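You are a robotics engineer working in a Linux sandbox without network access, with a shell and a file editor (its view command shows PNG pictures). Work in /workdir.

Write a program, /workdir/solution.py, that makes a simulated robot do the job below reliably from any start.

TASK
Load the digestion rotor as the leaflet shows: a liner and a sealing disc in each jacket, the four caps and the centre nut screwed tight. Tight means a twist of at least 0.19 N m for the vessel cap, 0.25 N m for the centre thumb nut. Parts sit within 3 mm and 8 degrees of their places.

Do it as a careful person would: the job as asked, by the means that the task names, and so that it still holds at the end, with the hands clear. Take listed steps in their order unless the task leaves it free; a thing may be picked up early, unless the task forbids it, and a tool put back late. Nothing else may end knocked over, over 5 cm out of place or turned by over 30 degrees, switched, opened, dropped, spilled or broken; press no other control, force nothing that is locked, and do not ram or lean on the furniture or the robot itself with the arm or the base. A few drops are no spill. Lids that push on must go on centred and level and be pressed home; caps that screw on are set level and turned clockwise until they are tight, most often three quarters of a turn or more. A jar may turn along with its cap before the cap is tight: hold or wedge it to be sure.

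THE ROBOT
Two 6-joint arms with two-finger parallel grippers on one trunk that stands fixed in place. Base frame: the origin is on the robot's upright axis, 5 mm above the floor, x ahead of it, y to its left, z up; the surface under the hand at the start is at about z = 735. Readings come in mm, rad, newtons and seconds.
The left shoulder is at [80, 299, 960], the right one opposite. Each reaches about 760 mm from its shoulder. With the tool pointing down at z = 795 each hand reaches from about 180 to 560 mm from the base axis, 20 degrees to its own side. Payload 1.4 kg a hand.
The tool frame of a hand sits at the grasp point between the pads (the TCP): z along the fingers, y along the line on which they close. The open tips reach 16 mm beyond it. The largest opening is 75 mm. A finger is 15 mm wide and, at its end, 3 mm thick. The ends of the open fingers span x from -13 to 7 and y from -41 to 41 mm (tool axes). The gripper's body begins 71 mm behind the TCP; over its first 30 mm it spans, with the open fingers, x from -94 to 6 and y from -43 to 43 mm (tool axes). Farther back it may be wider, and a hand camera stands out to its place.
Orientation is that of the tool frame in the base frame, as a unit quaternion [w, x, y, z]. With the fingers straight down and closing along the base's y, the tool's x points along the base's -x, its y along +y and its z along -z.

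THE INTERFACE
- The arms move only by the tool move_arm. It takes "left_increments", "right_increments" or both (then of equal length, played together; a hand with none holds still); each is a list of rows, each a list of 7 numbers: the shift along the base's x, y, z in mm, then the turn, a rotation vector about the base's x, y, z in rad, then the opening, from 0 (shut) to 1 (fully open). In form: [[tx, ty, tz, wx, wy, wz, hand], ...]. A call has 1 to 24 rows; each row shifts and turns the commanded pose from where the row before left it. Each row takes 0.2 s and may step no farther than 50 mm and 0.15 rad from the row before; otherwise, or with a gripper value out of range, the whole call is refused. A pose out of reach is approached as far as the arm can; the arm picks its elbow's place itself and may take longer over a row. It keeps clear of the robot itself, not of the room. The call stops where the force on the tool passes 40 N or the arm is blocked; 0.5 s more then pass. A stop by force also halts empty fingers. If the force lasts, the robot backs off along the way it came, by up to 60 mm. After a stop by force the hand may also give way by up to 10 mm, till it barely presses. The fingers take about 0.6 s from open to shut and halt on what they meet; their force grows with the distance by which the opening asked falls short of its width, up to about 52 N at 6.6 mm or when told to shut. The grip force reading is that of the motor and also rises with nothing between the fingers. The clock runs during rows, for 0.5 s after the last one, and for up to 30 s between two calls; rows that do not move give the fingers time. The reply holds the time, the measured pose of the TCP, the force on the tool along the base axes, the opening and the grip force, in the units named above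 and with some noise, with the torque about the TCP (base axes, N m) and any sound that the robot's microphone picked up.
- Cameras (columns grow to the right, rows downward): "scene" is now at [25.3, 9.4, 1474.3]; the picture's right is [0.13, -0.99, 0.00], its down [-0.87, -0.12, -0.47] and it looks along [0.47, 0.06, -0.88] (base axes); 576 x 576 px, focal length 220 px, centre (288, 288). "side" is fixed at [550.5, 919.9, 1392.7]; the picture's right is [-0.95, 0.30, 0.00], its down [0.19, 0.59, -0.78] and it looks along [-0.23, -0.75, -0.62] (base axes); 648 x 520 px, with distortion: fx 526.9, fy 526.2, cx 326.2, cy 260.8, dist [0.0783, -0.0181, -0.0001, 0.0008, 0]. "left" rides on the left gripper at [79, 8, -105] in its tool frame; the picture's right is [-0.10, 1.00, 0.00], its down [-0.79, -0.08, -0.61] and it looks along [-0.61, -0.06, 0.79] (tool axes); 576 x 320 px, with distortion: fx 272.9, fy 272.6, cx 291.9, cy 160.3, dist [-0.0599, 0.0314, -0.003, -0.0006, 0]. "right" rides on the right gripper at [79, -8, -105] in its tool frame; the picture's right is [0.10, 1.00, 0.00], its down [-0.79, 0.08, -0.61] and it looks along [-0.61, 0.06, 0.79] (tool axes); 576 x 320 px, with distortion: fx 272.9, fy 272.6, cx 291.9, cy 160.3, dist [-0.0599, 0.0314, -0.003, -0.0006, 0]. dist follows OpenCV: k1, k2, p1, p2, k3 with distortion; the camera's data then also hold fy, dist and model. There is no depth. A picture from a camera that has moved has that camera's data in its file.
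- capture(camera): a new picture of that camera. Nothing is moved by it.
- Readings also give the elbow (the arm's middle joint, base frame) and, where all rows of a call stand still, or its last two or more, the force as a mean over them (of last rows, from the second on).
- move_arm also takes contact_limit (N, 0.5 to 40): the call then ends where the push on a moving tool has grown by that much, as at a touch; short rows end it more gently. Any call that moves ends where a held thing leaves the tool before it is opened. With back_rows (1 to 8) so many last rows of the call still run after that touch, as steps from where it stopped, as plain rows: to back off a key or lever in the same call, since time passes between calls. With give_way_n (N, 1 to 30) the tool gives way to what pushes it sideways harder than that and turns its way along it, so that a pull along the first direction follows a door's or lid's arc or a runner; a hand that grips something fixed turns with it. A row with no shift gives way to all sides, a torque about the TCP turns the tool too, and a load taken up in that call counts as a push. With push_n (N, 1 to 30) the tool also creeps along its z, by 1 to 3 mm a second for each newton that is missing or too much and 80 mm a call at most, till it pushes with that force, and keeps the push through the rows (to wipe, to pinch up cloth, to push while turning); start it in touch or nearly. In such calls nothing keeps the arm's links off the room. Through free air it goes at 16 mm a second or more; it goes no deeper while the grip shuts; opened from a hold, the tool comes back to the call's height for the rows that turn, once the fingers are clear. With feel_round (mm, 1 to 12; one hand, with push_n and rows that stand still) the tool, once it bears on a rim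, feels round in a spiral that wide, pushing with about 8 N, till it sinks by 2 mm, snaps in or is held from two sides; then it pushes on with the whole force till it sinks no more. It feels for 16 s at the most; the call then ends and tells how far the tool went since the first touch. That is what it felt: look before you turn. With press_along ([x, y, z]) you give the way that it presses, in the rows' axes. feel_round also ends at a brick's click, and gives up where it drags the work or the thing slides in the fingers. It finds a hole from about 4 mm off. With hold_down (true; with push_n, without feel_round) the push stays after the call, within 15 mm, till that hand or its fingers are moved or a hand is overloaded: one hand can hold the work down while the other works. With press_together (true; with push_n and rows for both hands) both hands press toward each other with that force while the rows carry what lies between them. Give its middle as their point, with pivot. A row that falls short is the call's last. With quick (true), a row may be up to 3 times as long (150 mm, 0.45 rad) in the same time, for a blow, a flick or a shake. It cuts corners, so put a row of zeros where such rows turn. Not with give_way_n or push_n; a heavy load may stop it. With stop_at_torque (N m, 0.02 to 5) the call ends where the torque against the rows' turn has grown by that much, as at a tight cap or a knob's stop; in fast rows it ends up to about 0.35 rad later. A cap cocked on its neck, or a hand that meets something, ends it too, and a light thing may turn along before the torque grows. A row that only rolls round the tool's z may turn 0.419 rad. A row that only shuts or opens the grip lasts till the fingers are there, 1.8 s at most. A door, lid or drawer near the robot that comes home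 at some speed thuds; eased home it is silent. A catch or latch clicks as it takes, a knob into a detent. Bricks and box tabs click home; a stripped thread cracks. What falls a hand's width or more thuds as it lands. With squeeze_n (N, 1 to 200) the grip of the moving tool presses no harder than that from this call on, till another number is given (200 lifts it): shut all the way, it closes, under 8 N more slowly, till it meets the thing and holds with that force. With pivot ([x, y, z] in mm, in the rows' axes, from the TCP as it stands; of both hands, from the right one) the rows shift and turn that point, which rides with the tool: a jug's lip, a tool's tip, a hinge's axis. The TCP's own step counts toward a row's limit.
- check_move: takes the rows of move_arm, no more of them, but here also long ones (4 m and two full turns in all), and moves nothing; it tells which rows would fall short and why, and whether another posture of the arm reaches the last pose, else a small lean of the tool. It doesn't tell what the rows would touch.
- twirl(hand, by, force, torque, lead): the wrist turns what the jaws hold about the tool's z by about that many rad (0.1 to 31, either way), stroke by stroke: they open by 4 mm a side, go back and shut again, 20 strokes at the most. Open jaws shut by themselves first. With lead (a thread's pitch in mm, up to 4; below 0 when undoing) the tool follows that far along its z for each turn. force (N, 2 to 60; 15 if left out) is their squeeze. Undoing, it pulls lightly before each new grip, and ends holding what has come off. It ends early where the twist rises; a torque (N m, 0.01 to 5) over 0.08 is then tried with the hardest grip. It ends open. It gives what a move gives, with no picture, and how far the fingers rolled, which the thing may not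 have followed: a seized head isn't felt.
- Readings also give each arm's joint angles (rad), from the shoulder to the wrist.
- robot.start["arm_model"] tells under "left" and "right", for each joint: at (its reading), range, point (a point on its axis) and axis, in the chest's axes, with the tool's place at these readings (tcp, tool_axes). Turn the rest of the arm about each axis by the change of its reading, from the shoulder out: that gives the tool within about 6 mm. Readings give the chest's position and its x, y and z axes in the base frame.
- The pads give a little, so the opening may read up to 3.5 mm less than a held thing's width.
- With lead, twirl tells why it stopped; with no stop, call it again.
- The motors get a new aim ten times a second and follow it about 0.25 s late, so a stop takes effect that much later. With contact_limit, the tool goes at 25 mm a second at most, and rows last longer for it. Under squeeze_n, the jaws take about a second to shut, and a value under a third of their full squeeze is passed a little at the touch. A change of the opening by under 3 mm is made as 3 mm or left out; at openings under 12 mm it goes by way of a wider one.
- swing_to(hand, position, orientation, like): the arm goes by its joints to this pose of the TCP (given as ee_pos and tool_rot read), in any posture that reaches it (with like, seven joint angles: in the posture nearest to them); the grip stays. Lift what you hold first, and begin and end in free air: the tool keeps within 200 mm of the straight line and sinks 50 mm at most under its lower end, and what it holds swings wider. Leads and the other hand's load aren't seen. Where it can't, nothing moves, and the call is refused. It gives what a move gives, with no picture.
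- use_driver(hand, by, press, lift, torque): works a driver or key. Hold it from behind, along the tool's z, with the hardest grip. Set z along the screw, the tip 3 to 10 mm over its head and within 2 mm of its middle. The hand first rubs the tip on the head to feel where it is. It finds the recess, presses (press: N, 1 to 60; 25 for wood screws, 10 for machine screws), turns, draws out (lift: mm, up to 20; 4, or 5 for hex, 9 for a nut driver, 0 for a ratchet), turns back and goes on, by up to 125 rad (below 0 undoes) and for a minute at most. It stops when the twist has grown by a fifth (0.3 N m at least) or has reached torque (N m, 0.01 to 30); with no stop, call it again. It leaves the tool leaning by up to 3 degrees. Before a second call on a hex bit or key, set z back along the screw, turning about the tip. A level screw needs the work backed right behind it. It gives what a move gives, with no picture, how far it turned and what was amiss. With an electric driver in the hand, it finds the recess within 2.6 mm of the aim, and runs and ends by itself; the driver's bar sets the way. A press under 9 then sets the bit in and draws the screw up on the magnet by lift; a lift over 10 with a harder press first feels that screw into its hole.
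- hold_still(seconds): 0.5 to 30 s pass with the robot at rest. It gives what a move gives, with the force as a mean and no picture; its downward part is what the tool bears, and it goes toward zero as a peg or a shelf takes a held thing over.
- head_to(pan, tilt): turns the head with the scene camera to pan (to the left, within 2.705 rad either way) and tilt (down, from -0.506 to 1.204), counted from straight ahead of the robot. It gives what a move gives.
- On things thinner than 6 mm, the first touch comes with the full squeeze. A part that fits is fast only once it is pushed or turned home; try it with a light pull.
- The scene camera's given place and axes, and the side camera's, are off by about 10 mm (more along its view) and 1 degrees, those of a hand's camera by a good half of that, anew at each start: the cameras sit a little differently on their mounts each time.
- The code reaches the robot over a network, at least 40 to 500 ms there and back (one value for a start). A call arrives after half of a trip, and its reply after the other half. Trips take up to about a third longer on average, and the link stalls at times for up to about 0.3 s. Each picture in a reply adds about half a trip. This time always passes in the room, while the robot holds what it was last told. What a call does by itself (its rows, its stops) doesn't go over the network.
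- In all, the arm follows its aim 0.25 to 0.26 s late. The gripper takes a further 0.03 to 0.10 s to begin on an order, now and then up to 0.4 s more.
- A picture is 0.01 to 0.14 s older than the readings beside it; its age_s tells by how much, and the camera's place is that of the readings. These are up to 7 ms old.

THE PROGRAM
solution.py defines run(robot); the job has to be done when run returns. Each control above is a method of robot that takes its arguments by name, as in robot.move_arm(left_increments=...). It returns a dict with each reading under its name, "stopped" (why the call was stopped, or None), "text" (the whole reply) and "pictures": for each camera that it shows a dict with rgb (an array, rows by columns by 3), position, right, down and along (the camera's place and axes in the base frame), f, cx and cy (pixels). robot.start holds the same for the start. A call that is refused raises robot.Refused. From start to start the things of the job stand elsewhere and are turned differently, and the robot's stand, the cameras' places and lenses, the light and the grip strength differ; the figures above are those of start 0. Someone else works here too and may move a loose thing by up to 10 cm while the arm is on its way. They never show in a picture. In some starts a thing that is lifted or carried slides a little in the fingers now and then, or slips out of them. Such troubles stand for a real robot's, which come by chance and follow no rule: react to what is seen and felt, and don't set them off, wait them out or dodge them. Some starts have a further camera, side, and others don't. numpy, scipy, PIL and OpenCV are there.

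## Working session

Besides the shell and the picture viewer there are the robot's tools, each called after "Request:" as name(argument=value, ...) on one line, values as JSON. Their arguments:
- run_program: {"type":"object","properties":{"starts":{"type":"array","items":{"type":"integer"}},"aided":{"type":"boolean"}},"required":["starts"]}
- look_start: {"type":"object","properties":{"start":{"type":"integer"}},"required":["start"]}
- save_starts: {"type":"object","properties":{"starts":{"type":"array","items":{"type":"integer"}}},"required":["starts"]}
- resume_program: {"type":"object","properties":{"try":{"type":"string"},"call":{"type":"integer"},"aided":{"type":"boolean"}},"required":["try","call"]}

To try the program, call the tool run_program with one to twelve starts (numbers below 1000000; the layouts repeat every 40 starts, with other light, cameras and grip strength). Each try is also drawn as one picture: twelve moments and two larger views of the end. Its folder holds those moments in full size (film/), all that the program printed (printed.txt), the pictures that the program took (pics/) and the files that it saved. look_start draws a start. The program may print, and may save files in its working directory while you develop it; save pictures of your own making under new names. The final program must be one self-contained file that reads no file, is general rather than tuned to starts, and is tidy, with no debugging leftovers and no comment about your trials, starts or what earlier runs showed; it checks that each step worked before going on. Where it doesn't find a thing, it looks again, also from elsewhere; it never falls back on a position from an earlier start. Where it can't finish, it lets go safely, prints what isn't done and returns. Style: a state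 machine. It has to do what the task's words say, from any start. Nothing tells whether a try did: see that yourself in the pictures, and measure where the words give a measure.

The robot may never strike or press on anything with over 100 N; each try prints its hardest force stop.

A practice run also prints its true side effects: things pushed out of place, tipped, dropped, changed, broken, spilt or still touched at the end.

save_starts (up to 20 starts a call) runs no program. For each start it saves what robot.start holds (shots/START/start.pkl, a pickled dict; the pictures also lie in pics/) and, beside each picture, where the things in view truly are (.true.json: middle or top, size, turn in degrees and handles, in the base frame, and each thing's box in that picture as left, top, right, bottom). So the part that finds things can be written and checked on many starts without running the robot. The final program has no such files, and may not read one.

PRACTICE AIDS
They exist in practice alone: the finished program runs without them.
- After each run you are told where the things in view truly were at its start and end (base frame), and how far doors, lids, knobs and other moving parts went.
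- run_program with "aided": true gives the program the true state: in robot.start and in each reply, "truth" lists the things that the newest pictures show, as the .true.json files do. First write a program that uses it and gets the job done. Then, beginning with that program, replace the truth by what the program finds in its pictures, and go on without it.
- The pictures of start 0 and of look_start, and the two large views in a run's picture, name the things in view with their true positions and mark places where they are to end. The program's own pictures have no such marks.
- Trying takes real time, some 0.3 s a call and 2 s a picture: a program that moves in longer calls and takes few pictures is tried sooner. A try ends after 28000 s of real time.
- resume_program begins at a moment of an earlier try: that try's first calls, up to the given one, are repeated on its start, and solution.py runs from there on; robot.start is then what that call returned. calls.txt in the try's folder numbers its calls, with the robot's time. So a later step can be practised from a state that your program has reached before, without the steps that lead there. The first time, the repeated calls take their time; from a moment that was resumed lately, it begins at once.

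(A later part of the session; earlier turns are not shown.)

```bash
cd /workdir && cat src/40_view.py && cat dev/T_drop.py dev/T_noscrew.py && cat dev/ed.py
```

```text
# ---------------------------------------------------------------- pictures

def ramp(value, low, high):
    return np.clip((value - low) / (high - low), 0, 1)


def picture_pose(picture):
    axes = np.array([picture['right'], picture['down'], picture['along']]).T
    return np.array(picture['position'], float), Rotation.from_matrix(axes).as_matrix()


class View:
    """A picture with its lens, its camera's frame, and how well each pixel matches each colour."""

    def __init__(self, picture, camera, tools, bench_z):
        self.camera = camera
        self.raw = np.asarray(picture['rgb'])
        self.height, self.width = self.raw.shape[:2]
        self.focal = np.array([picture['f'], picture.get('fy', picture['f'])])
        self.middle = np.array([picture['cx'], picture['cy']]) - 0.5
        self.distortion = np.array(picture.get('dist', np.zeros(5)), float)
        self.eye, self.axes = camera.pose()
        self.tools = tools
        self.mask_robot()
        self.rgb = self.balanced(bench_z)
        self.likeness = self.classify(cv2.GaussianBlur(self.rgb, (0, 0), 0.6))

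    def project(self, points):
        local = (points - self.eye) @ self.axes
        depth = np.maximum(local[..., 2], 1e-3)
        x, y = np.clip(local[..., 0] / depth, -20, 20), np.clip(local[..., 1] / depth, -20, 20)
        k1, k2, p1, p2, k3 = self.distortion
        r2 = np.minimum(x * x + y * y, 2.0)
        gain = 1 + r2 * (k1 + r2 * (k2 + r2 * k3)) + 2 * p1 * y + 2 * p2 * x
        return np.stack([x * gain + p2 * r2, y * gain + p1 * r2], -1) * self.focal + self.middle

    def rays(self, pixels):
        level = (np.asarray(pixels, float).reshape(-1, 1, 2) - self.middle) / self.focal
        level = cv2.undistortPoints(level, EYE, self.distortion).reshape(-1, 2)
        return unit(np.c_[level, np.ones(len(level))] @ self.axes.T)

    @staticmethod
    def sample(image, pixels, beyond=0.0):
        flat = np.clip(pixels, -9, 9999).astype(np.float32).reshape(-1, 2)
        sheet = np.resize(flat, (len(flat) // 512 + 1, 512, 2))
        values = cv2.remap(image, sheet, None, cv2.INTER_LINEAR, borderValue=beyond)
        return values.reshape((-1,) + image.shape[2:])[:len(flat)].reshape(pixels.shape[:-1] + image.shape[2:])

    def mm_per_pixel(self, points):
        return norm(points - self.eye) / self.focal[0]

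    def paint(self, mask, points, hull=True):
        points = points[(points - self.eye) @ self.axes[:, 2] > 15]
        if len(points) > 2:
            pixels = self.project(points).round().astype(np.int32)
            cv2.fillPoly(mask, [cv2.convexHull(pixels) if hull else pixels], 1.0)

    def mask_robot(self):
        """Mark where the robot hides the bench (hidden) and where it hides a held part (covered)."""
        hidden, covered = np.zeros((2, self.height, self.width), np.float32)
        self.paint(hidden, box_points(*CHEST_PLATE, 40) + [10, 0, 0])
        dark = cv2.blur(self.raw[..., 1], (3, 3)) < 0.7 * np.median(np.r_[self.raw[hidden == 0, 1], 110])
        hidden = cv2.morphologyEx(hidden * dark, cv2.MORPH_OPEN, np.ones((17, 17)))
        for tool in self.tools:
            p, R = tool.pose()
            for sign in (1, -1):
                back, inside = [(face + [0, tool.gap / 2, 0]) * [1, sign, 1] @ R.T + p
                                for face in (FINGER_BACK, FINGER_INSIDE)]
                if tool is self.camera.parent:
                    self.paint(covered, back, False)
                    self.paint(hidden, inside, False)
                else:
                    self.paint(hidden, np.vstack([back, inside]))
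            if tool is self.camera.parent:
                self.paint(covered, box_points((-20, -45, -90), (7, 45, -58), 20) @ R.T + p)
                continue
            self.paint(hidden, GRIPPER_BODY @ R.T + p)
            joints = link_ends(tool.q) + ARM_BASE[tool.side]
            ball = 48 * unit(box_points((-1, -1, -1), (1, 1, 1), 1))
            for a, b in zip(joints, joints[1:]):
                self.paint(hidden, np.vstack([ball + a + (b - a) * share for share in np.linspace(0, 1, 5)]))
        self.covered = cv2.dilate(covered, np.ones((3, 3)))
        self.hidden = cv2.dilate(np.maximum(hidden, covered), np.ones((7, 7)))
        for mask in (self.covered, self.hidden):
            mask[:4], mask[-4:], mask[:, :4], mask[:, -4:] = 1, 1, 1, 1

    def balanced(self, bench_z):
        """The picture with its brightness and colour cast set by the bench top."""
        rgb, bench = self.raw.astype(np.float32), np.array([100, 112, 122], np.float32)
        pixels = grid(np.arange(6, self.width, 6), np.arange(6, self.height, 6))
        rays = self.rays(pixels)
        spots = self.eye + rays * ((bench_z - self.eye[2]) / np.minimum(rays[:, 2], -1e-3))[:, None]
        colours = self.sample(rgb, pixels) + 1
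        blueness = np.log(colours[:, 2] / colours[:, 0])
        plain = (abs(spots[:, 0] - 480) < 320) & (abs(spots[:, 1]) < 750) & (abs(blueness - 0.2) < 0.17) & \
                (colours[:, 1] > 45) & (colours[:, 1] < 185) & (self.sample(self.hidden, pixels) < 0.5)
        if plain.sum() < 40:
            return rgb
        level = np.percentile(colours[plain, 1], 40)
        tint = np.median(colours[plain] / colours[plain, 1:2], 0)
        return rgb * (np.clip(bench / bench[1] / tint, 0.88, 1.14) * np.clip(108 / level, 0.6, 1.8)).astype(np.float32)

    @staticmethod
    def classify(rgb):
        red, green, blue = np.log(rgb + 6).transpose(2, 0, 1)
        warmth, redness, light = red - blue, red - green, rgb[..., 1]
        grey = ramp(warmth, -0.17, -0.09) * ramp(warmth, 0.30, 0.18)
        reddish = ramp(redness - 0.62 * warmth, -0.03, 0.08)
        likeness = {WHITE: grey * ramp(light, 70, 115),
                    OCHRE: ramp(warmth, 0.22, 0.45) * ramp(redness, 0.03, 0.12) * (1 - reddish),
                    RED: ramp(redness, 0.15, 0.4) * reddish,
                    BLUE: ramp(warmth, -0.40, -0.62),
                    NAVY: ramp(warmth, -0.28, -0.45),
                    BLACK: ramp(light, 98, 74) * ramp(abs(warmth) - 0.1 * ramp(light, 60, 35), 0.22, 0.12)}
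        likeness.update({STEEL: grey, RED_RIMMED: likeness[RED].copy()})
        likeness = {colour: np.ascontiguousarray(image, np.float32) for colour, image in likeness.items()}
        for blob in cv2.findContours((likeness[RED] > 0.5).astype(np.uint8), cv2.RETR_EXTERNAL, cv2.CHAIN_APPROX_SIMPLE)[0]:
            cv2.fillConvexPoly(likeness[RED_RIMMED], cv2.convexHull(blob), 1.0)
        return likeness

    def mask_of(self, things, margin):
        """The pixels that the robot or these things account for."""
        mask = self.hidden.copy()
        for thing in things:
            p, R = thing.pose()
            for solid in thing.kind.solids:
                ends = (solid.bottom - margin / 2, solid.top + margin / 2)
                self.paint(mask, np.vstack([circle(solid.radius + margin, z, 16) + solid.at for z in ends]) @ R.T + p)
        return mask

    def shows(self, colour, points, mask):
        """Mean likeness over the last axis of the points, and the share of them that is not masked."""
        pixels = self.project(points)
        clear = 1 - self.sample(mask, pixels, 1.0)
        return (self.sample(self.likeness[colour], pixels) * clear).sum(-1) / (clear.sum(-1) + 0.5), clear.mean(-1)

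    def match(self, kind, feet, axes, mask):
        """How much it looks as if a part had its foot and its axis so, for many such poses."""
        body = kind.body
        sight = feet + axes * (body.bottom + body.top) / 2 - self.eye
        across = unit(np.cross(axes, sight))
        away = np.cross(across, axes) * -np.sign((sight * axes).sum(-1, keepdims=True) + 1e-9)
        levels = np.linspace(body.bottom + 1, body.top - 1, 4)
        inner = np.vstack([circle(0.75 * body.radius, z, 8) for z in levels])
        arc = circle(1, 0, 8)[1:4]
        rim = np.vstack([np.tile([(1, 0, 0), (-1, 0, 0)], (4, 1)), arc, -arc])
        rim_levels = np.r_[np.repeat(levels, 2), [body.top + 3] * 3, [body.bottom - 3] * 3]
        frames = np.stack([across, away, axes + 0 * across], 1)
        radius = body.radius + np.maximum(4, 2 * norm(sight) / self.focal[0])
        outer = rim * radius[:, None, None] + rim_levels[:, None] * up(1)
        filled, visible = self.shows(body.colour, feet[:, None] + inner @ frames, mask)
        spilt, _ = self.shows(body.colour, feet[:, None] + outer @ frames, mask)
        return (filled - 0.8 * spilt) * ramp(visible, 0.15, 0.6)


class Outline:
    """Points on the visible edges of a frame, and where a view shows these edges."""

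    def __init__(self, view, frame, points, tangents, colours, darker):
        self.view, self.frame, self.points, self.tangents = view, frame, points, tangents
        self.colours, self.darker = colours, darker
        self.found, self.normals, self.trust = np.zeros((len(points), 2)), None, np.zeros(len(points))

    @staticmethod
    def trace(view, frame, points, tangents):
        p, R = frame.pose()
        placed = points @ R.T + p
        pixels = view.project(placed)
        along = unit(view.project(placed + 0.2 * tangents @ R.T) - pixels)
        return placed, pixels, np.c_[along[:, 1], -along[:, 0]]

    @classmethod
    def of_thing(cls, view, thing, scene):
        """The outline of a thing together with all that sits on it."""
        pieces = []
        for member in (other for other in scene if other.rides_on(thing)):
            (p, R), (at, axes) = member.pose(), member.pose_in(thing)
            for solid in member.kind.solids:
                corners, points, tangents = solid.outline((view.eye - p) @ R)
                pieces.append((corners @ axes.T + at, points @ axes.T + at, tangents @ axes.T))
        corners, points, tangents = (np.vstack(column) for column in zip(*pieces))
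        placed, pixels, normals = cls.trace(view, thing, corners, tangents)
        mask = view.covered if thing.parent is view.camera.parent else view.hidden
        index = np.flatnonzero(view.sample(mask, pixels, 1.0) < 0.5)
        if not len(index):
            return cls(view, thing, points[index], tangents[index], np.zeros((0, 2), int), np.zeros(0))
        probes = pixels[index, None] + np.array([-2, -0.3, 0.3, 2])[:, None] * normals[index, None]
        depth, colour, face = (column.reshape(-1, 4) for column in cast(scene, view.eye, view.rays(probes)))
        nearer, slack = norm(placed[index] - view.eye)[:, None] - depth[:, 1:3], 2 + 2 * view.mm_per_pixel(placed[index])
        bore, alike = face == BORE, colour[:, :-1] == colour[:, 1:]
        darker = (bore[:, 2:].all(1) * 1.0 - bore[:, :2].all(1)) * (bore[:, 1] != bore[:, 2]) * alike[:, 1]
        clean = ((alike == [True, False, True]).all(1) | (darker != 0)) & (nearer.max(1) < 9 + slack) & (nearer.min(1) < slack)
        return cls(view, thing, points[index[clean]], tangents[index[clean]], colour[clean, 1:3], darker[clean])

    @classmethod
    def of_fingers(cls, view, tool):
        points, tangents, outward = [], [], []
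        for sign in (1, -1):
            for a, b, side in FINGER_OUTLINES:
                line = (np.linspace(a, b, 10) + [0, tool.gap / 2, 0]) * [1, sign, 1]
                points.append(line)
                tangents.append(np.tile(unit(line[1] - line[0]), (10, 1)))
                outward.append(np.tile([0, sign * side, 0], (10, 1)))
        points, tangents = np.vstack(points), np.vstack(tangents)
        _, pixels, normals = cls.trace(view, tool, points, tangents)
        beside = cls.trace(view, tool, points + np.vstack(outward), tangents)[1]
        leaving = ((beside - pixels) * normals).sum(1) > 0
        colours = np.where(leaving[:, None], [BLACK, OTHER], [OTHER, BLACK])
        return cls(view, tool, points, tangents, colours, np.where(leaving, -1.0, 1.0))

    def quality(self, step, before, after):
        """How well a step in colour between two pixels suits each edge; the edges run along the first axis."""
        like = np.zeros((2, 2) + before.shape[:-1])
        for side in (0, 1):
            for colour in set(self.colours[:, side]) - {OTHER}:
                rows = self.colours[:, side] == colour
                like[side][:, rows] = self.view.sample(self.view.likeness[colour], np.array([before[rows], after[rows]]))
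        first, second = self.colours[:, :1], self.colours[:, 1:]
        fits_before = np.where(first == OTHER, 1 - 0.75 * like[1, 0], 0.15 + 0.85 * like[0, 0])
        fits_after = np.where(second == OTHER, 1 - 0.75 * like[0, 1], 0.15 + 0.85 * like[1, 1])
        fits = np.where(first == second, 0.6 * np.maximum(fits_before, fits_after), fits_before * fits_after)
        return ramp(norm(step), 0.35, 1.6) * fits * (self.darker[:, None] * step.sum(-1) <= 0)

    def scan(self, shifts, blur):
        """How well the outline suits the view, give or take so many pixels, after each of these shifts."""
        view = self.view
        placed, _, normals = self.trace(view, self.frame, self.points, self.tangents)
        pixels = view.project(placed[:, None] + shifts)
        before, after = pixels - blur * normals[:, None], pixels + blur * normals[:, None]
        step = np.sqrt(view.sample(view.rgb, after) + 10) - np.sqrt(view.sample(view.rgb, before) + 10)
        return self.quality(step, before, after).mean(0)

    def search(self, reach):
        """Look across each edge, this many pixels either way, for the step between its two colours."""
        view = self.view
        _, pixels, normals = self.trace(view, self.frame, self.points, self.tangents)
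        offsets = np.arange(-reach - 2.5, reach + 2.51, 0.5)
        lines = pixels[:, None] + offsets[:, None] * normals[:, None]
        along = np.c_[-normals[:, 1], normals[:, 0]][:, None]
        profile = np.sqrt(sum(view.sample(view.rgb, lines + k * along) for k in (-1, 0, 1)) / 3 + 10)
        step = profile[:, 6:-2] - profile[:, 2:-6]
        strength = norm(step)
        quality = self.quality(step, lines[:, :-8], lines[:, 8:])[:, 1:-1]
        quality *= (strength[:, 1:-1] >= strength[:, 2:]) & (strength[:, 1:-1] > strength[:, :-2])
        offsets = offsets[5:-5]
        best = (quality * np.sqrt(np.minimum(strength[:, 1:-1], 4)) * np.exp(-0.5 * (offsets / reach) ** 2)).argmax(1)
        rows = np.arange(len(best))
        a, b, c = (strength[rows, best + k] for k in range(3))
        shift = offsets[best] + np.clip(0.25 * (a - c) / np.minimum(a - 2 * b + c, -1e-6), -0.25, 0.25)
        self.found, self.normals = pixels + shift[:, None] * normals, normals
        self.trust = ramp(quality[rows, best], 0.05, 0.5)

    def misses(self):
        p, R = self.frame.pose()
        return ((self.found - self.view.project(self.points @ R.T + p)) * self.normals).sum(1)

    def slopes(self):
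        """How far each edge moves in the picture with a shift or turn of the frame against the camera."""
        p, R = self.frame.pose()
        placed = self.points @ R.T + p
        moved = self.view.project(placed[:, None] + 0.01 * EYE) - self.view.project(placed)[:, None]
        by_shift = (moved * self.normals[:, None]).sum(-1) / 0.01
        return np.c_[by_shift, np.cross(placed, by_shift)]

    def support(self):
        """The share of the outline that the view bears out."""
        return float(np.mean(np.minimum(1, 2.5 * self.trust) * ramp(abs(self.misses()), 1.8, 0.9)))

    def correct(self, prior, change, tolerance):
        """One round of the iterated Kalman update. Returns the change from the prior and the new covariance."""
        belief, view = self.frame.belief, self.view
        misses, slopes = self.misses(), self.slopes()
        weights = self.trust / (1 + (misses / tolerance) ** 2) ** 2
        weights = weights / (0.45 ** 2 * (1 + weights.sum() / 15))
        relative = self.frame.motions() - view.camera.motions()
        information, spread = slopes.T * weights @ slopes, belief.cov @ relative.T
        gain = spread @ np.linalg.inv(np.eye(6) + information @ relative @ spread)
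        change = gain @ (slopes.T @ (weights * misses) + information @ relative @ change)
        belief.set_means(prior, change)
        view.eye, view.axes = view.camera.pose()
        learnt = gain @ information @ spread.T
        return change, belief.cov - (learnt + learnt.T) / 2

_rng = None; _count = [None]; _ndrop = Counter()
_grasp, _init = Job.grasp, Job.__init__
def grasp(self):
    global _rng
    _rng = _rng or np.random.default_rng(int(self.robot.start['left_ee_pos'][0] * 1000))
    part = self.plan.part
    _count[0] = int(_rng.integers(4, 12)) if _rng.random() < (PDROP if self.plan.seat else 0.1) and _ndrop[part] < NDROP else None
    return _grasp(self)
Job.grasp = grasp
class _Dropper:
    def __init__(s, r, job): s.r, s.job = r, job
    def __getattr__(s, n): return getattr(s.r, n)
    def move_arm(s, **kw):
        key = next(k for k in kw if 'incr' in k); rows = kw[key]; part = s.job.arm.held()
        if part and _count[0] is not None and rows[0][6] == 0:
            if _count[0] < len(rows):
                k = _count[0]; _count[0] = None; _ndrop[part] += 1
                rows = rows[:k] + [r[:6] + [(part.kind.width + 8) / 75] for r in (rows[k:k + 2] + [[0] * 7])[:2]] + [[0] * 6 + [(part.kind.width + 8) / 75], [0] * 7]
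                d = dict(s.r.move_arm(**{key: rows})); d['stopped'] = 'TESTDROP the held thing ' + part.kind.name
                return d
            _count[0] -= len(rows)
        return s.r.move_arm(**kw)
def _init2(self, robot):
    _init(self, robot)
    for a in self.arms.values(): a.robot = _Dropper(robot, self)
Job.__init__ = _init2
PDROP, NDROP = 0.5, 1

def screw(self):
    self.tight.add(self.plan.part)
    return self.choose
Job.screw = screw
import glob
def sub(old,new,count=1):
    hits=[f for f in glob.glob('/workdir/src/*.py') if old in open(f).read()]
    assert len(hits)==1,(len(hits),old[:80])
    s=open(hits[0]).read(); assert count==0 or s.count(old)==count,(s.count(old),old[:80])
    open(hits[0],'w').write(s.replace(old,new))
def block(start,end,new):
    hits=[f for f in glob.glob('/workdir/src/*.py') if start in open(f).read()]
    assert len(hits)==1,(len(hits),start)
    s=open(hits[0]).read(); assert s.count(start)==1,start
    a=s.index(start); b=s.index(end,a+len(start)) if end else len(s)
    open(hits[0],'w').write(s[:a]+new+s[b:])
```

```bash
cd /workdir && cat dev/hook.py && cat dev/rp.py && cat dev/lg.sh && ls runs | tail -30 && df -h /workdir | tail -1
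```

```text
# ================= development hooks (not part of the final program)
import sys, os, time, pickle, traceback, types
np.set_printoptions(precision=1, suppress=True, linewidth=220)
_G = types.SimpleNamespace(**globals())
class Spy:
    def __init__(s, r, n=0): s.r, s.start, s.Refused, s.n, s.t, s.truth, s.job = r, r.start, r.Refused, n, 0, None, None
    def __getattr__(s, name):
        def call(**kw):
            s.n += 1; d = getattr(s.r, name)(**kw); s.t = d.get('time_s', s.t)
            if name == 'capture': s.truth = d.get('truth')
            else:
                k = 'left' if 'left_increments' in kw else 'right'; rows = kw.get(k + '_increments', [])
                a = s.job.arms[k]; q = read_angles(k, d)
                with open('moves.pkl', 'ab') as f: pickle.dump((s.n, s.t, k, kw, {x: d[x] for x in d if x.startswith(k) or x == 'stopped'}, a.aim, q), f)
                print('     #%d %s %s n%d t%.0f' % (s.n, name[:4], k[0], len(rows), s.t), 'p', np.array(d[k + '_ee_pos']), 'e', forward(q)[0] - forward(a.aim)[0], np.rint((q - a.aim) * 1e3).astype(int), 'F', np.rint(d[k + '_force']).astype(int), 'Tz', d[k + '_wrist_torque'][2], 'gap', d[k + '_finger_gap'], *['%s=%s' % i for i in kw.items() if 'incr' not in i[0]])
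                for ln in d['text'].split('\n'):
                    if not ln.startswith(('time_s', 'left_', 'right_', 'chest', 'head', 'left joints', 'right joints')): print('   |', ln[:260])
            return d
        return call
def _short(t): return t.kind.name.split()[-1][0]
_fails = []
def _hook(spy):
    conf, fm = World.confirm, World.find_missing
    def confirm(W, v, t):
        r = conf(W, v, t)
        if r is False: _fails.append(t)
        return r
    def find_missing(W, v):
        if v is None: return
        before = W.located(); t0 = time.process_time(); fm(W, v)
        print('      found', *['%s%s s%.2f lean%.0f' % (t.kind.name, t.p.round(), t.support, np.degrees(lean(t.R))) for t in W.located() if t not in before], 'missing', [k.name for k in W.missing()], 'cpu%.1f' % (time.process_time() - t0))
        cv2.imwrite('v%04d.jpg' % spy.n, overlay(_G, W, v, 1.5)[..., ::-1])
    World.confirm, World.find_missing = confirm, find_missing
    fs, ff, fh = World.find_seated, World.find_flats, World.find_held
    def find_seated(W, v, t, base, foot, R):
        r = fs(W, v, t, base, foot, R); print('      SEATED', t.kind.name.split()[-1], r, *(t.p - foot).round(1), 'lean %.1f' % np.degrees(lean(t.R)), 'sup %.2f' % t.support)
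        cv2.imwrite('v%04d.jpg' % spy.n, overlay(_G, W, v, 1.5)[..., ::-1]); return r
    def find_flats(W, v, t):
        ff(W, v, t); c = [u for u in spy.truth or [] if u['name'] == 'pressure jacket' and norm(u['centre'] - t.centre()) < 30]
        print('      FLATS', t.flats_known, '%.2f' % v.mm_per_pixel(t.centre()), *['%.1f' % wrap(u['yaw'] - np.degrees(bearing(t.pose()[1][:, 0])), 60) for u in c])
    def find_held(W, v, t):
        seen = t.seen_in is v; r = fh(W, v, t)
        if not seen: print('      FINDHELD', r if t.seen_in is v or not r else 'Blind', t.support)
        return r
    World.find_seated, World.find_flats, World.find_held = find_seated, find_flats, find_held
    tn, fe = Job.turn, World.find_ends
    def turn(j, target):
        r = tn(j, target); print('turned %.2f of %.2f' % (j.turned, target), r); return r
    def find_ends(W, v, t):
        r = fe(W, v, t)
        if r: print('      FLIPPED')
        return r
    Job.turn, World.find_ends = turn, find_ends
    obs = World.observe
    def observe(W, name, picture, *a, **k):
        t0 = time.process_time()
        if SNAP: _save(spy, 'o%04d' % spy.n, (name, picture, a, k, spy.truth))
        before = W.located(); _fails.clear(); v = obs(W, name, picture, *a, **k)
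        print('   #%d look %s cpu%.1f' % (spy.n, name, time.process_time() - t0), 'bench %.1f' % W.bench.p[2], 'rotor', W.rotor.p[:2], '%.3f' % bearing(W.rotor.R[:, 0]),
              *['%s%d' % (_short(t), 100 * t.support) for t in W.located() if t.seen_in is v], *['!%s%s' % (_short(t), t.p[:2].round()) for t in _fails], *['GONE %s' % _short(t) for t in before if not t.parent])
        for t in W.parts:
            if isinstance(t.parent, Tool): print('      held', t.p + t.R[:, 2] * t.kind.grip - GRIP_POINT, 'lean %.1f' % np.degrees(lean(t.pose()[1])), 'sup %.2f' % t.support)
        part = spy.job.plan and spy.job.plan.part
        if spy.truth and part and part.parent:
            c = [t for t in spy.truth if NAMES.get(t['name']) == part.kind.name and norm(t['centre'] - part.centre()) < 30]
            if c: print('      truth', c[0]['centre'], c[0]['centre'] - part.centre(), 'yaw', c[0]['yaw'], '%.1f' % wrap(c[0]['yaw'] - np.degrees(bearing(part.pose()[1][:, 0])), 60), 'tilt', c[0]['tilt'])
            seat = spy.job.plan.seat
            if c and seat and isinstance(part.parent, Tool):
                ref = [u['centre'] - b.centre() for b in spy.job.seated(JACKET) for u in spy.truth if u['name'] == 'pressure jacket' and norm(u['centre'] - b.centre()) < 25 and seat.base in (b, W.rotor)]
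                if ref: print('      REL', part.kind.name.split()[-1], *((c[0]['centre'] - part.centre() - np.mean(ref, 0)) @ rz(spy.job.plan.yaw)).round(1), '%.1f' % spy.job.plan.tilt)
        cv2.imwrite('v%04d.jpg' % spy.n, overlay(_G, W, v, 1.5)[..., ::-1])
        return v
    World.observe = observe
def _save(spy, name, extra):
    class P(pickle.Pickler):
        def persistent_id(s, o):
            if o is spy: return 'robot'
            if isinstance(o, View): return 'view'
            if isinstance(o, Clutter):
                if not hasattr(o, 'saved'): o.saved = True; np.save('clutter.npy', o.field.astype(np.int16))
                return 'clutter'
            if o is spy.job.world.spots: return 'spots'
            if isinstance(o, Kind): return 'kind:' + o.name
            if isinstance(o, type) and globals().get(o.__name__) is o and o.__module__ == __name__: return 'class:' + o.__name__
    with open('snaps.pkl', 'ab') as f:
        import io; b = io.BytesIO(); j = spy.job
        pass
        P(b).dump((j, extra)); pickle.dump((name, b.getvalue()), f)
def _load(folder, name, spy):
    import io
    class U(pickle.Unpickler):
        def persistent_load(s, k):
            if k == 'robot': return spy
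            if k == 'view': return 'old view'
            if k == 'clutter':
                c = Clutter.__new__(Clutter); c.field = np.load(folder + '/clutter.npy').astype(float); return c
            if k.startswith('kind:'): return next(x for x in LEAFLET_ORDER + (ROTOR,) if x.name == k[5:])
            return globals()[k[6:]]
    with open(folder + '/snaps.pkl', 'rb') as f:
        while True:
            n, b = pickle.load(f)
            if n == name: break
    j, extra = U(io.BytesIO(b)).load()
    if j.world.clutter: j.world.clutter.bench = j.world.bench
    return j, extra
class _Quit(BaseException): pass
def run(robot):
    out = sys.stdout; sys.stdout = open('out.txt', 'w', buffering=1); T0 = time.time()
    spy = Spy(robot); _hook(spy); first = None
    if RESUME:
        spy.n = RESUME[1]; job, first = _load('/workdir/runs/' + RESUME[0], 's%04d' % RESUME[1], spy)
        fresh = Job.__new__(Job)
    else: job = Job(spy)
    spy.job = job; depth = [0]; counts = {}
    def wrap_state(name):
        f = getattr(Job, name)
        def g(self):
            p = self.plan; counts[name] = counts.get(name, 0) + 1
            print('== #%d t%.0f w%.0f' % (spy.n, spy.t, time.time() - T0), name, *(() if not p or name == 'choose' else (p.part.kind.name, self.world.parts.index(p.part), p.part.pose()[0], p.side, 'cost %.1f tilt %.2f yaw %.2f' % (p.cost, p.tilt, wrap(p.yaw)), p.spot if p.spot is not None else '')))
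            _save(spy, 's%04d' % spy.n, name)
            if eval(UNTIL): raise _Quit
            return f(self)
        g.__name__ = name; setattr(Job, name, g)
    names = list(Job.__dict__); 
    for name in names[names.index('survey'):]:
        if callable(Job.__dict__[name]) and Job.__dict__[name].__code__.co_argcount == 1 : wrap_state(name)
    if first: Job.survey = getattr(Job, RESUME[2] if len(RESUME) > 2 else first)
    try: job.run()
    except _Quit: print('quit')
    except Exception: traceback.print_exc(file=sys.stdout); print(traceback.format_exc()[-400:], file=out)
    print('t%.0f w%.0f n%d' % (spy.t, time.time() - T0, spy.n), [len(job.seated(k)) for k in LEAFLET_ORDER], len(job.tight), *['%s%d' % (k[:6], v) for k, v in counts.items()], file=out)
    print('bias', [a.bias for a in job.arms.values()], 'errors', *[t.errors * 1e3 for t in job.world.tools.values()], sep='\n')
    sys.stdout = out
import os; os.environ['OMP_NUM_THREADS']='1'; os.environ['OPENBLAS_NUM_THREADS']='1'
import hooked as S, pickle, io, sys, glob
from hooked import *
from PIL import Image
class _Dropper: pass
_Dropper.__module__="hooked"; S._Dropper=_Dropper
def one(run,n): return next(snaps(run,'o',None,'o%04d.pkl'%n))
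def snaps(run, kind='o', only=None, file=None):
    folder=glob.glob(('/workdir/dev/ds/' if file else '/workdir/runs/')+run)[0]
    cache={}
    class U(pickle.Unpickler):
        def persistent_load(s,k):
            if k=='robot': return None
            if k=='view': return 'old view'
            if k=='spots': return None
            if k=='clutter':
                c=Clutter.__new__(Clutter); c.field=np.load(folder+'/clutter.npy',mmap_mode='r'); return c
            if k.startswith('kind:'): return next(x for x in LEAFLET_ORDER+(ROTOR,) if x.name==k[5:])
            return getattr(S,k[6:])
    with open(folder+'/'+(file or 'snaps.pkl'),'rb') as f:
        while True:
            try: n,b=pickle.load(f)
            except EOFError: return
            if n[0] in kind and (only is None or int(n[1:]) in only):
                j,e=U(io.BytesIO(b)).load()
                if j.world.clutter: j.world.clutter.bench=j.world.bench
                W=j.world
                if W.spots is None:
                    if 'sp' not in cache and W.bench_edges: sp=workspace(2.7); cache['sp']=sp[W.from_edge(sp)>-50]
                    W.spots=cache.get('sp',None) if W.bench_edges else workspace(2.7)
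                yield int(n[1:]),j,e
def save(ims,cols,f='/workdir/v/a.png'):
    h=max(i.shape[0] for i in ims); w=max(i.shape[1] for i in ims)
    ims=[np.pad(i,((0,h-i.shape[0]),(0,w-i.shape[1]),(0,0))) for i in ims]
    while len(ims)%cols: ims.append(0*ims[0])
    Image.fromarray(np.vstack([np.hstack(ims[i:i+cols]) for i in range(0,len(ims),cols)])).save(f)
def crop(W,v,t,sc=5,size=(90,150),gamma=.7):
    im=overlay(S,W,v,sc); c=v.project(t.centre())
    if v.camera.parent is not W.head: c=np.array([v.width,v.height])-1-c
    im=np.pad(im,((500,500),(500,500),(0,0))); x,y=(c*sc).astype(int)+500
    return (255*(im[y-size[1]*sc//2:y+size[1]*sc//2,x-size[0]*sc//2:x+size[0]*sc//2]/255)**gamma).astype(np.uint8)
def raw(W,v,c,sc=2,size=(130,150),gamma=.7):
    im=np.clip(v.rgb,0,255).astype(np.uint8); c=v.project(c)
    if v.camera.parent is not W.head: im=im[::-1,::-1]; c=np.array([v.width,v.height])-1-c
    im=np.pad(im,((500,500),(500,500),(0,0))); x,y=np.clip(c,-300,800).astype(int)+500
    im=cv2.resize(im[y-size[1]//2:y+size[1]//2,x-size[0]//2:x+size[0]//2],None,fx=sc,fy=sc,interpolation=cv2.INTER_CUBIC)
    return (255*(im/255)**gamma).astype(np.uint8)
def label(im,t):
    im=np.ascontiguousarray(im); cv2.putText(im,t,(3,12),0,.45,(255,255,0),1,cv2.LINE_AA); return im
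#!/bin/bash
# lg.sh run from to [grep -v pattern]
awk -v a=$2 -v b=$3 '{ if (match($0,/#[0-9]+/)) n=substr($0,RSTART+1,RLENGTH-1)+0; if (n>=a && n<=b) print }' /workdir/runs/$1/out.txt | grep -Ev "${4:-^$}" | tr -s ' ' | sed -e 's/\[ /[/g; s/ cpu[0-9.]*//; s/ bench [0-9.]*//' | cut -c1-${W:-190}
034_start155
034_start37
034_start84
035_start155
035_start37
035_start84
036_start146
036_start37
036_start38
036_start39
036_start44
036_start45
036_start46
036_start47
036_start48
036_start50
036_start51
036_start52
037_start146
037_start37
037_start38
037_start39
037_start44
037_start45
037_start46
037_start47
037_start48
037_start50
037_start51
037_start52
/dev/vda        252G   11G   71G  14% /
```

```bash
cd /workdir && grep -n "^== " runs/037_start48/out.txt | head -30; W=200 dev/lg.sh 037_start48 20 75
```

```text
1:== #0 t0 w0 survey
17:== #14 t37 w34 search
25:== #19 t49 w44 choose
27:== #20 t49 w60 drag sealing disc 11 [727.  -25.4 730.5] right cost 32.5 tilt 0.90 yaw 2.25 [704.1 -80.8 748.5]
45:== #33 t77 w80 choose
48:== #34 t77 w88 drag sealing disc 11 [723.1 -32.6 734.4] right cost 28.7 tilt 0.90 yaw -0.94 [680.7 -75.1 752.4]
66:== #47 t104 w109 choose
69:== #48 t104 w120 drag sealing disc 11 [720.1 -38.8 733.6] right cost 28.6 tilt 0.90 yaw -0.95 [677.7 -81.3 751.6]
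85:== #59 t122 w135 choose
88:== #60 t122 w143 drag sealing disc 11 [716.4 -41.5 733.7] right cost 29.0 tilt 0.90 yaw 2.24 [693.5 -96.9 751.7]
104:== #71 t147 w164 choose
107:== #72 t147 w175 drag sealing disc 11 [712.9 -44.6 733.5] right cost 28.8 tilt 0.80 yaw -1.47 [ 689.9 -100.1  751.5]
123:== #83 t173 w195 choose
126:== #84 t173 w209 drag sealing disc 11 [712.9 -49.5 733.9] right cost 28.1 tilt 0.80 yaw -1.22 [670.5 -92.  752. ]
141:== #94 t191 w223 choose
144:== #95 t191 w238 inspect jacket 1 [354.5 130.8 734.1] right cost 0.0 tilt 0.40 yaw 0.92 
150:== #98 t206 w251 approach jacket 1 [354.5 130.6 734.2] right cost 0.0 tilt 0.40 yaw 0.65 
154:== #100 t210 w255 grasp jacket 1 [354.8 130.3 734. ] right cost 0.0 tilt 0.40 yaw 0.65 
162:== #105 t218 w263 carry jacket 1 [353.5 126.7 766.8] right cost 0.0 tilt 0.40 yaw 0.65 
165:== #106 t220 w265 recover jacket 1 [354.7 128.9 840.7] right cost 0.0 tilt 0.40 yaw 0.67 
168:== #108 t224 w268 choose
170:== #109 t224 w269 search jacket 1 [354.7 128.9 840.7] right cost 0.0 tilt 0.40 yaw 0.67 
179:== #114 t239 w287 choose
182:== #115 t239 w288 search jacket 1 [315.2  72.2 752.1] right cost 0.0 tilt 0.40 yaw 0.67 
188:== #118 t247 w296 choose
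191:== #119 t247 w308 inspect jacket 2 [547.3 336.2 733.2] left cost 1.0 tilt 0.50 yaw 0.13 
200:== #123 t262 w320 approach jacket 2 [547.9 335.9 733.2] left cost 0.1 tilt 0.50 yaw 0.65 
204:== #125 t266 w323 grasp jacket 2 [547.4 336.  734. ] left cost 0.1 tilt 0.50 yaw 0.65 
213:== #131 t274 w331 carry jacket 2 [543.6 334.6 769.6] left cost 0.1 tilt 0.50 yaw 0.65 
215:== #132 t279 w336 align jacket 2 [512.  -17.7 788.3] left cost 0.1 tilt 0.50 yaw -0.81 
 #20 look scene rotor [551.6 -58.7] -1.625 r87 s100 j88 j91 j98 c100 c99 c100 c99 d99 d100 d100 d100 l100 l100 l99 n100
== #20 t49 w60 drag sealing disc 11 [727. -25.4 730.5] right cost 32.5 tilt 0.90 yaw 2.25 [704.1 -80.8 748.5]
 #21 move l n14 t59 p [230.7 513.2 1058.2] e [1. -0.5 -0.5] [-7 -3 5 -6 9 17] F [0 -2 -3] Tz 0.04 gap 74.9
 #22 move r n24 t65 p [716.5 -236.7 879.6] e [-2.6 -217.2 80. ] [-283 -349 243 221 -106 -411] F [4 0 1] Tz -0.07 gap 2.6
 #23 move r n8 t67 p [718.8 -20.3 800.7] e [-0.3 -0.8 1.1] [0 -1 -6 13 -5 -3] F [-4 -1 1] Tz -0.05 gap 2.6
 #24 look right rotor [551.1 -59. ] -1.626 d86
 truth [718.0, -20.0, 748.0] [-6.9 5.2 7. ] yaw -170.0 10.8 tilt 0
 #25 move r n4 t69 p [711.9 -17.4 777.1] e [-2.3 0. -2.2] [2 -3 7 8 -2 -1] F [-2 -1 2] Tz 0.04 gap 2.6
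 #26 move r n1 t70 p [715.9 -20.2 777.2] e [0.1 0.3 -2.5] [1 9 -8 0 -1 0] F [-16 -5 4] Tz -0.02 gap 2.6
 #27 move r n5 t72 p [718. -18.3 771.4] e [1.8 2.2 9.7] [2 -24 25 -22 0 -1] F [5 2 0] Tz -0.12 gap 2.6
 #28 move r n3 t73 p [715. -27.4 771.4] e [3.3 4. 8.9] [3 -7 -1 -21 3 -1] F [9 4 -1] Tz -0.09 gap 2.6
 #29 look right rotor [550.9 -59.4] -1.626 d85
 truth [717.0, -23.0, 748.0] [-6.8 6.3 7. ] yaw -170.0 10.8 tilt 0
 #30 move r n3 t75 p [711.2 -37.6 772.1] e [3.9 4.2 9.8] [2 -5 -10 -12 7 4] F [14 4 -4] Tz -0.09 gap 2.6
 #31 look right rotor [550.8 -59.7] -1.627 d83
 truth [715.0, -26.0, 748.0] [-7.3 7. 7.1] yaw -170.0 10.8 tilt 0
 #32 move r n5 t77 p [710.6 -37.3 811.2] e [0.2 0.5 -2.9] [0 8 -3 -6 1 0] F [8 3 -3] Tz -0.04 gap 2.6
 #33 look right rotor [549.8 -60.3] -1.630 r100 d87
 truth [715.0, -26.0, 748.0] [-8. 6.6 4.6] yaw -170.0 10.8 tilt 0
== #33 t77 w80 choose
 #34 look scene rotor [549.9 -60.4] -1.629 r90 j90 j87 j97 j98 c100 c98 d98 d100 d100 l99 l100 l100 l99 n100
 truth [715.0, -26.0, 748.0] [-8.1 6.6 4.6] yaw -170.0 10.8 tilt 0
== #34 t77 w88 drag sealing disc 11 [723.1 -32.6 734.4] right cost 28.7 tilt 0.90 yaw -0.94 [680.7 -75.1 752.4]
 #35 move r n24 t88 p [709.7 -41.6 979.9] e [-5. -16.1 183.3] [-16 -363 93 -14 276 1508] F [1 0 1] Tz 0.05 gap 2.6
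 #36 move r n22 t93 p [712.1 -26.7 794.5] e [-2.5 -1.2 -2.1] [1 -13 28 -8 -4 3] F [-9 -3 2] Tz -0.02 gap 2.6
 #37 look right rotor [549.9 -60.3] -1.630 d78
 truth [715.0, -26.0, 748.0] [-9.2 8.2 4.7] yaw -170.0 10.8 tilt 0
 #38 move r n4 t95 p [716.5 -24.9 782.1] e [0.9 1.4 2.2] [2 1 -8 0 -2 1] F [-10 -3 2] Tz -0.04 gap 2.6
 #39 move r n1 t96 p [714.4 -29.2 775.2] e [-1.9 -0.3 -4.2] [1 0 12 -4 -2 -1] F [7 3 -1] Tz -0.05 gap 2.6
 #40 move r n1 t97 p [714.5 -28. 778.6] e [-1.8 0.9 -1.4] [1 0 0 8 3 0] F [0 1 -1] Tz -0.01 gap 2.6
 #41 move r n5 t99 p [718.6 -26.4 770.7] e [2.3 1.4 8.8] [0 -15 9 -11 2 -1] F [-15 -5 5] Tz -0.01 gap 2.6
 #42 move r n3 t100 p [711.6 -32.7 772.7] e [3.4 4.4 10.1] [5 -13 11 -30 -4 -4] F [13 6 -3] Tz -0.05 gap 2.6
 #43 look right rotor [549.7 -60.6] -1.631 d73
 truth [712.0, -28.0, 748.0] [-9. 8.8 4.8] yaw -170.0 10.8 tilt 0
 #44 move r n3 t102 p [703.6 -42.5 772.8] e [3.8 2.7 10.4] [1 -10 -4 -10 3 -6] F [11 5 -3] Tz -0.06 gap 2.6
 #45 look right rotor [549.3 -60.9] -1.631 d77
 truth [711.0, -29.0, 748.0] [-9.4 9.6 4.7] yaw -170.0 10.8 tilt 0
 #46 move r n6 t104 p [701.9 -42.4 810. ] e [-1.4 0.4 -4.1] [2 2 13 -13 -4 -1] F [2 1 -3] Tz -0.02 gap 2.6
 #47 look right rotor [549.2 -60.8] -1.631 s84 d83
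 truth [711.0, -29.0, 748.0] [-9. 9.8 5.3] yaw -170.0 10.9 tilt 0
== #47 t104 w109 choose
 #48 look scene rotor [549.3 -60.9] -1.631 r88 j88 j83 j97 j99 c100 c99 d99 d100 d100 l99 l100 l100 l99 n100
 truth [711.0, -29.0, 748.0] [-9.1 9.8 5.4] yaw -170.0 10.9 tilt 0
== #48 t104 w120 drag sealing disc 11 [720.1 -38.8 733.6] right cost 28.6 tilt 0.90 yaw -0.95 [677.7 -81.3 751.6]
 #49 move r n3 t111 p [713.1 -34.5 797. ] e [0.3 -2.7 0.3] [-5 -11 27 -24 6 6] F [-10 -4 2] Tz 0.08 gap 2.6
 #50 look right rotor [549.5 -61. ] -1.631 s91 d83
 truth [711.0, -29.0, 748.0] [-8.5 8.5 5.1] yaw -170.0 10.9 tilt 0
 #51 move r n4 t113 p [714. -29.8 783.3] e [2.8 -1.2 3.7] [-4 6 -23 13 3 2] F [-11 -4 4] Tz 0.02 gap 2.6
 #52 move r n1 t114 p [710.5 -29.4 780.1] e [-1. -1. -0.8] [-1 -1 -1 10 1 2] F [8 2 -2] Tz 0.03 gap 2.6
 #53 move r n5 t116 p [715.1 -28.4 770.6] e [3.7 0.1 9. ] [-3 -7 -12 4 5 0] F [-16 -4 5] Tz -0.04 gap 2.6
 #54 move r n4 t118 p [708.4 -34.5 772.7] e [4.3 4.8 10. ] [5 -4 -11 -13 -3 -8] F [11 5 -4] Tz -0.07 gap 2.6
 #55 look right rotor [549.3 -61.3] -1.631 d77
 truth [710.0, -30.0, 748.0] [-7.6 9.8 5.1] yaw -170.0 10.9 tilt 0
 #56 move r n3 t120 p [700.3 -42.6 772.6] e [4.3 4.8 9.8] [6 -5 -10 -11 -5 -13] F [14 6 -4] Tz -0.04 gap 2.6
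 #57 look right rotor [549.1 -61.5] -1.632 d73
 truth [708.0, -31.0, 748.0] [-8.3 10.4 5.1] yaw -170.0 10.9 tilt 0
 #58 move r n5 t122 p [699.9 -41.4 812.9] e [0.1 1.5 -1.2] [3 3 4 -13 -2 -1] F [5 2 -2] Tz -0.01 gap 2.6
 #59 look right rotor [549.1 -61.4] -1.632 s78 d84
 truth [708.0, -31.0, 748.0] [-8.4 10.4 5.2] yaw -170.0 10.9 tilt 0
== #59 t122 w135 choose
 #60 look scene rotor [549.2 -61.5] -1.632 r88 j90 j85 j99 j98 c100 c98 d98 d100 d100 l99 l100 l100 l99 n100
 truth [708.0, -31.0, 748.0] [-8.4 10.5 5.3] yaw -170.0 10.9 tilt 0
== #60 t122 w143 drag sealing disc 11 [716.4 -41.5 733.7] right cost 29.0 tilt 0.90 yaw 2.24 [693.5 -96.9 751.7]
 #61 move r n24 t133 p [697.8 -52. 952.4] e [-10.1 -18.3 156.5] [3 -253 -138 196 -230 -1343] F [11 4 1] Tz -0.01 gap 2.6
 #62 move r n21 t138 p [704.7 -30.5 793.4] e [-3.3 3.3 -2.5] [5 -2 12 -5 5 -1] F [-5 -2 0] Tz 0.05 gap 2.6
 #63 look right rotor [548.8 -61.8] -1.633 r100 d91
 truth [708.0, -31.0, 748.0] [-7. 9.6 5. ] yaw -170.0 10.9 tilt 0
 #64 move r n4 t140 p [705.1 -33.5 779.3] e [-1.1 -0.7 0.3] [0 -8 15 -5 -2 0] F [1 0 2] Tz 0.03 gap 2.6
 #65 move r n5 t142 p [710.9 -30.9 770.4] e [4.4 2.4 9.5] [1 0 -26 8 0 1] F [-6 -2 3] Tz -0.05 gap 2.6
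 #66 move r n3 t143 p [706.1 -40.1 771.8] e [3.9 4.2 9.4] [3 -4 -12 -10 2 -2] F [11 3 -3] Tz -0.08 gap 2.6
 #67 look right rotor [548.8 -62.1] -1.634 d87
 truth [706.0, -33.0, 748.0] [-7.2 9.1 5. ] yaw -170.0 10.9 tilt 0
 #68 move r n3 t145 p [702.6 -51.7 771.4] e [5.1 3.2 9.3] [3 -2 -14 -12 -1 -3] F [9 3 -2] Tz -0.04 gap 2.6
 #69 look right rotor [548.6 -62.3] -1.634 d72
 truth [706.0, -36.0, 749.0] [-7.2 9.1 5.9] yaw -170.0 10.9 tilt 5
 #70 move r n5 t147 p [703. -50.8 810.7] e [0.6 1.2 -2.9] [2 10 -8 -3 -1 1] F [7 2 -3] Tz -0.01 gap 2.6
 #71 look right rotor [548.8 -62.3] -1.632 r98 d88
 truth [706.0, -35.0, 748.0] [-6.8 9.6 5.5] yaw -170.0 10.9 tilt 0
== #71 t147 w164 choose
 #72 look scene rotor [548.9 -62.3] -1.632 r89 j91 j86 j98 j99 c99 c98 d99 d100 d100 l99 l100 l100 l99 n100
 truth [706.0, -35.0, 748.0] [-6.9 9.6 5.5] yaw -170.0 10.9 tilt 0
== #72 t147 w175 drag sealing disc 11 [712.9 -44.6 733.5] right cost 28.8 tilt 0.80 yaw -1.47 [689.9 -100.1 751.5]
 #73 move r n24 t159 p [681.6 -47. 951.6] e [-22.2 -15.9 154.2] [2 -272 -106 205 179 1609] F [13 4 2] Tz 0.07 gap 2.6
 #74 move r n23 t164 p [701.5 -31.1 794.7] e [-2.3 0. -2.7] [2 -5 14 -1 -3 1] F [-12 -3 4] Tz -0.03 gap 2.6
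 #75 look right rotor [548.9 -62.3] -1.632 d90
 truth [706.0, -35.0, 748.0] [-6.6 9.7 5.5] yaw -170.0 10.9 tilt 0
```

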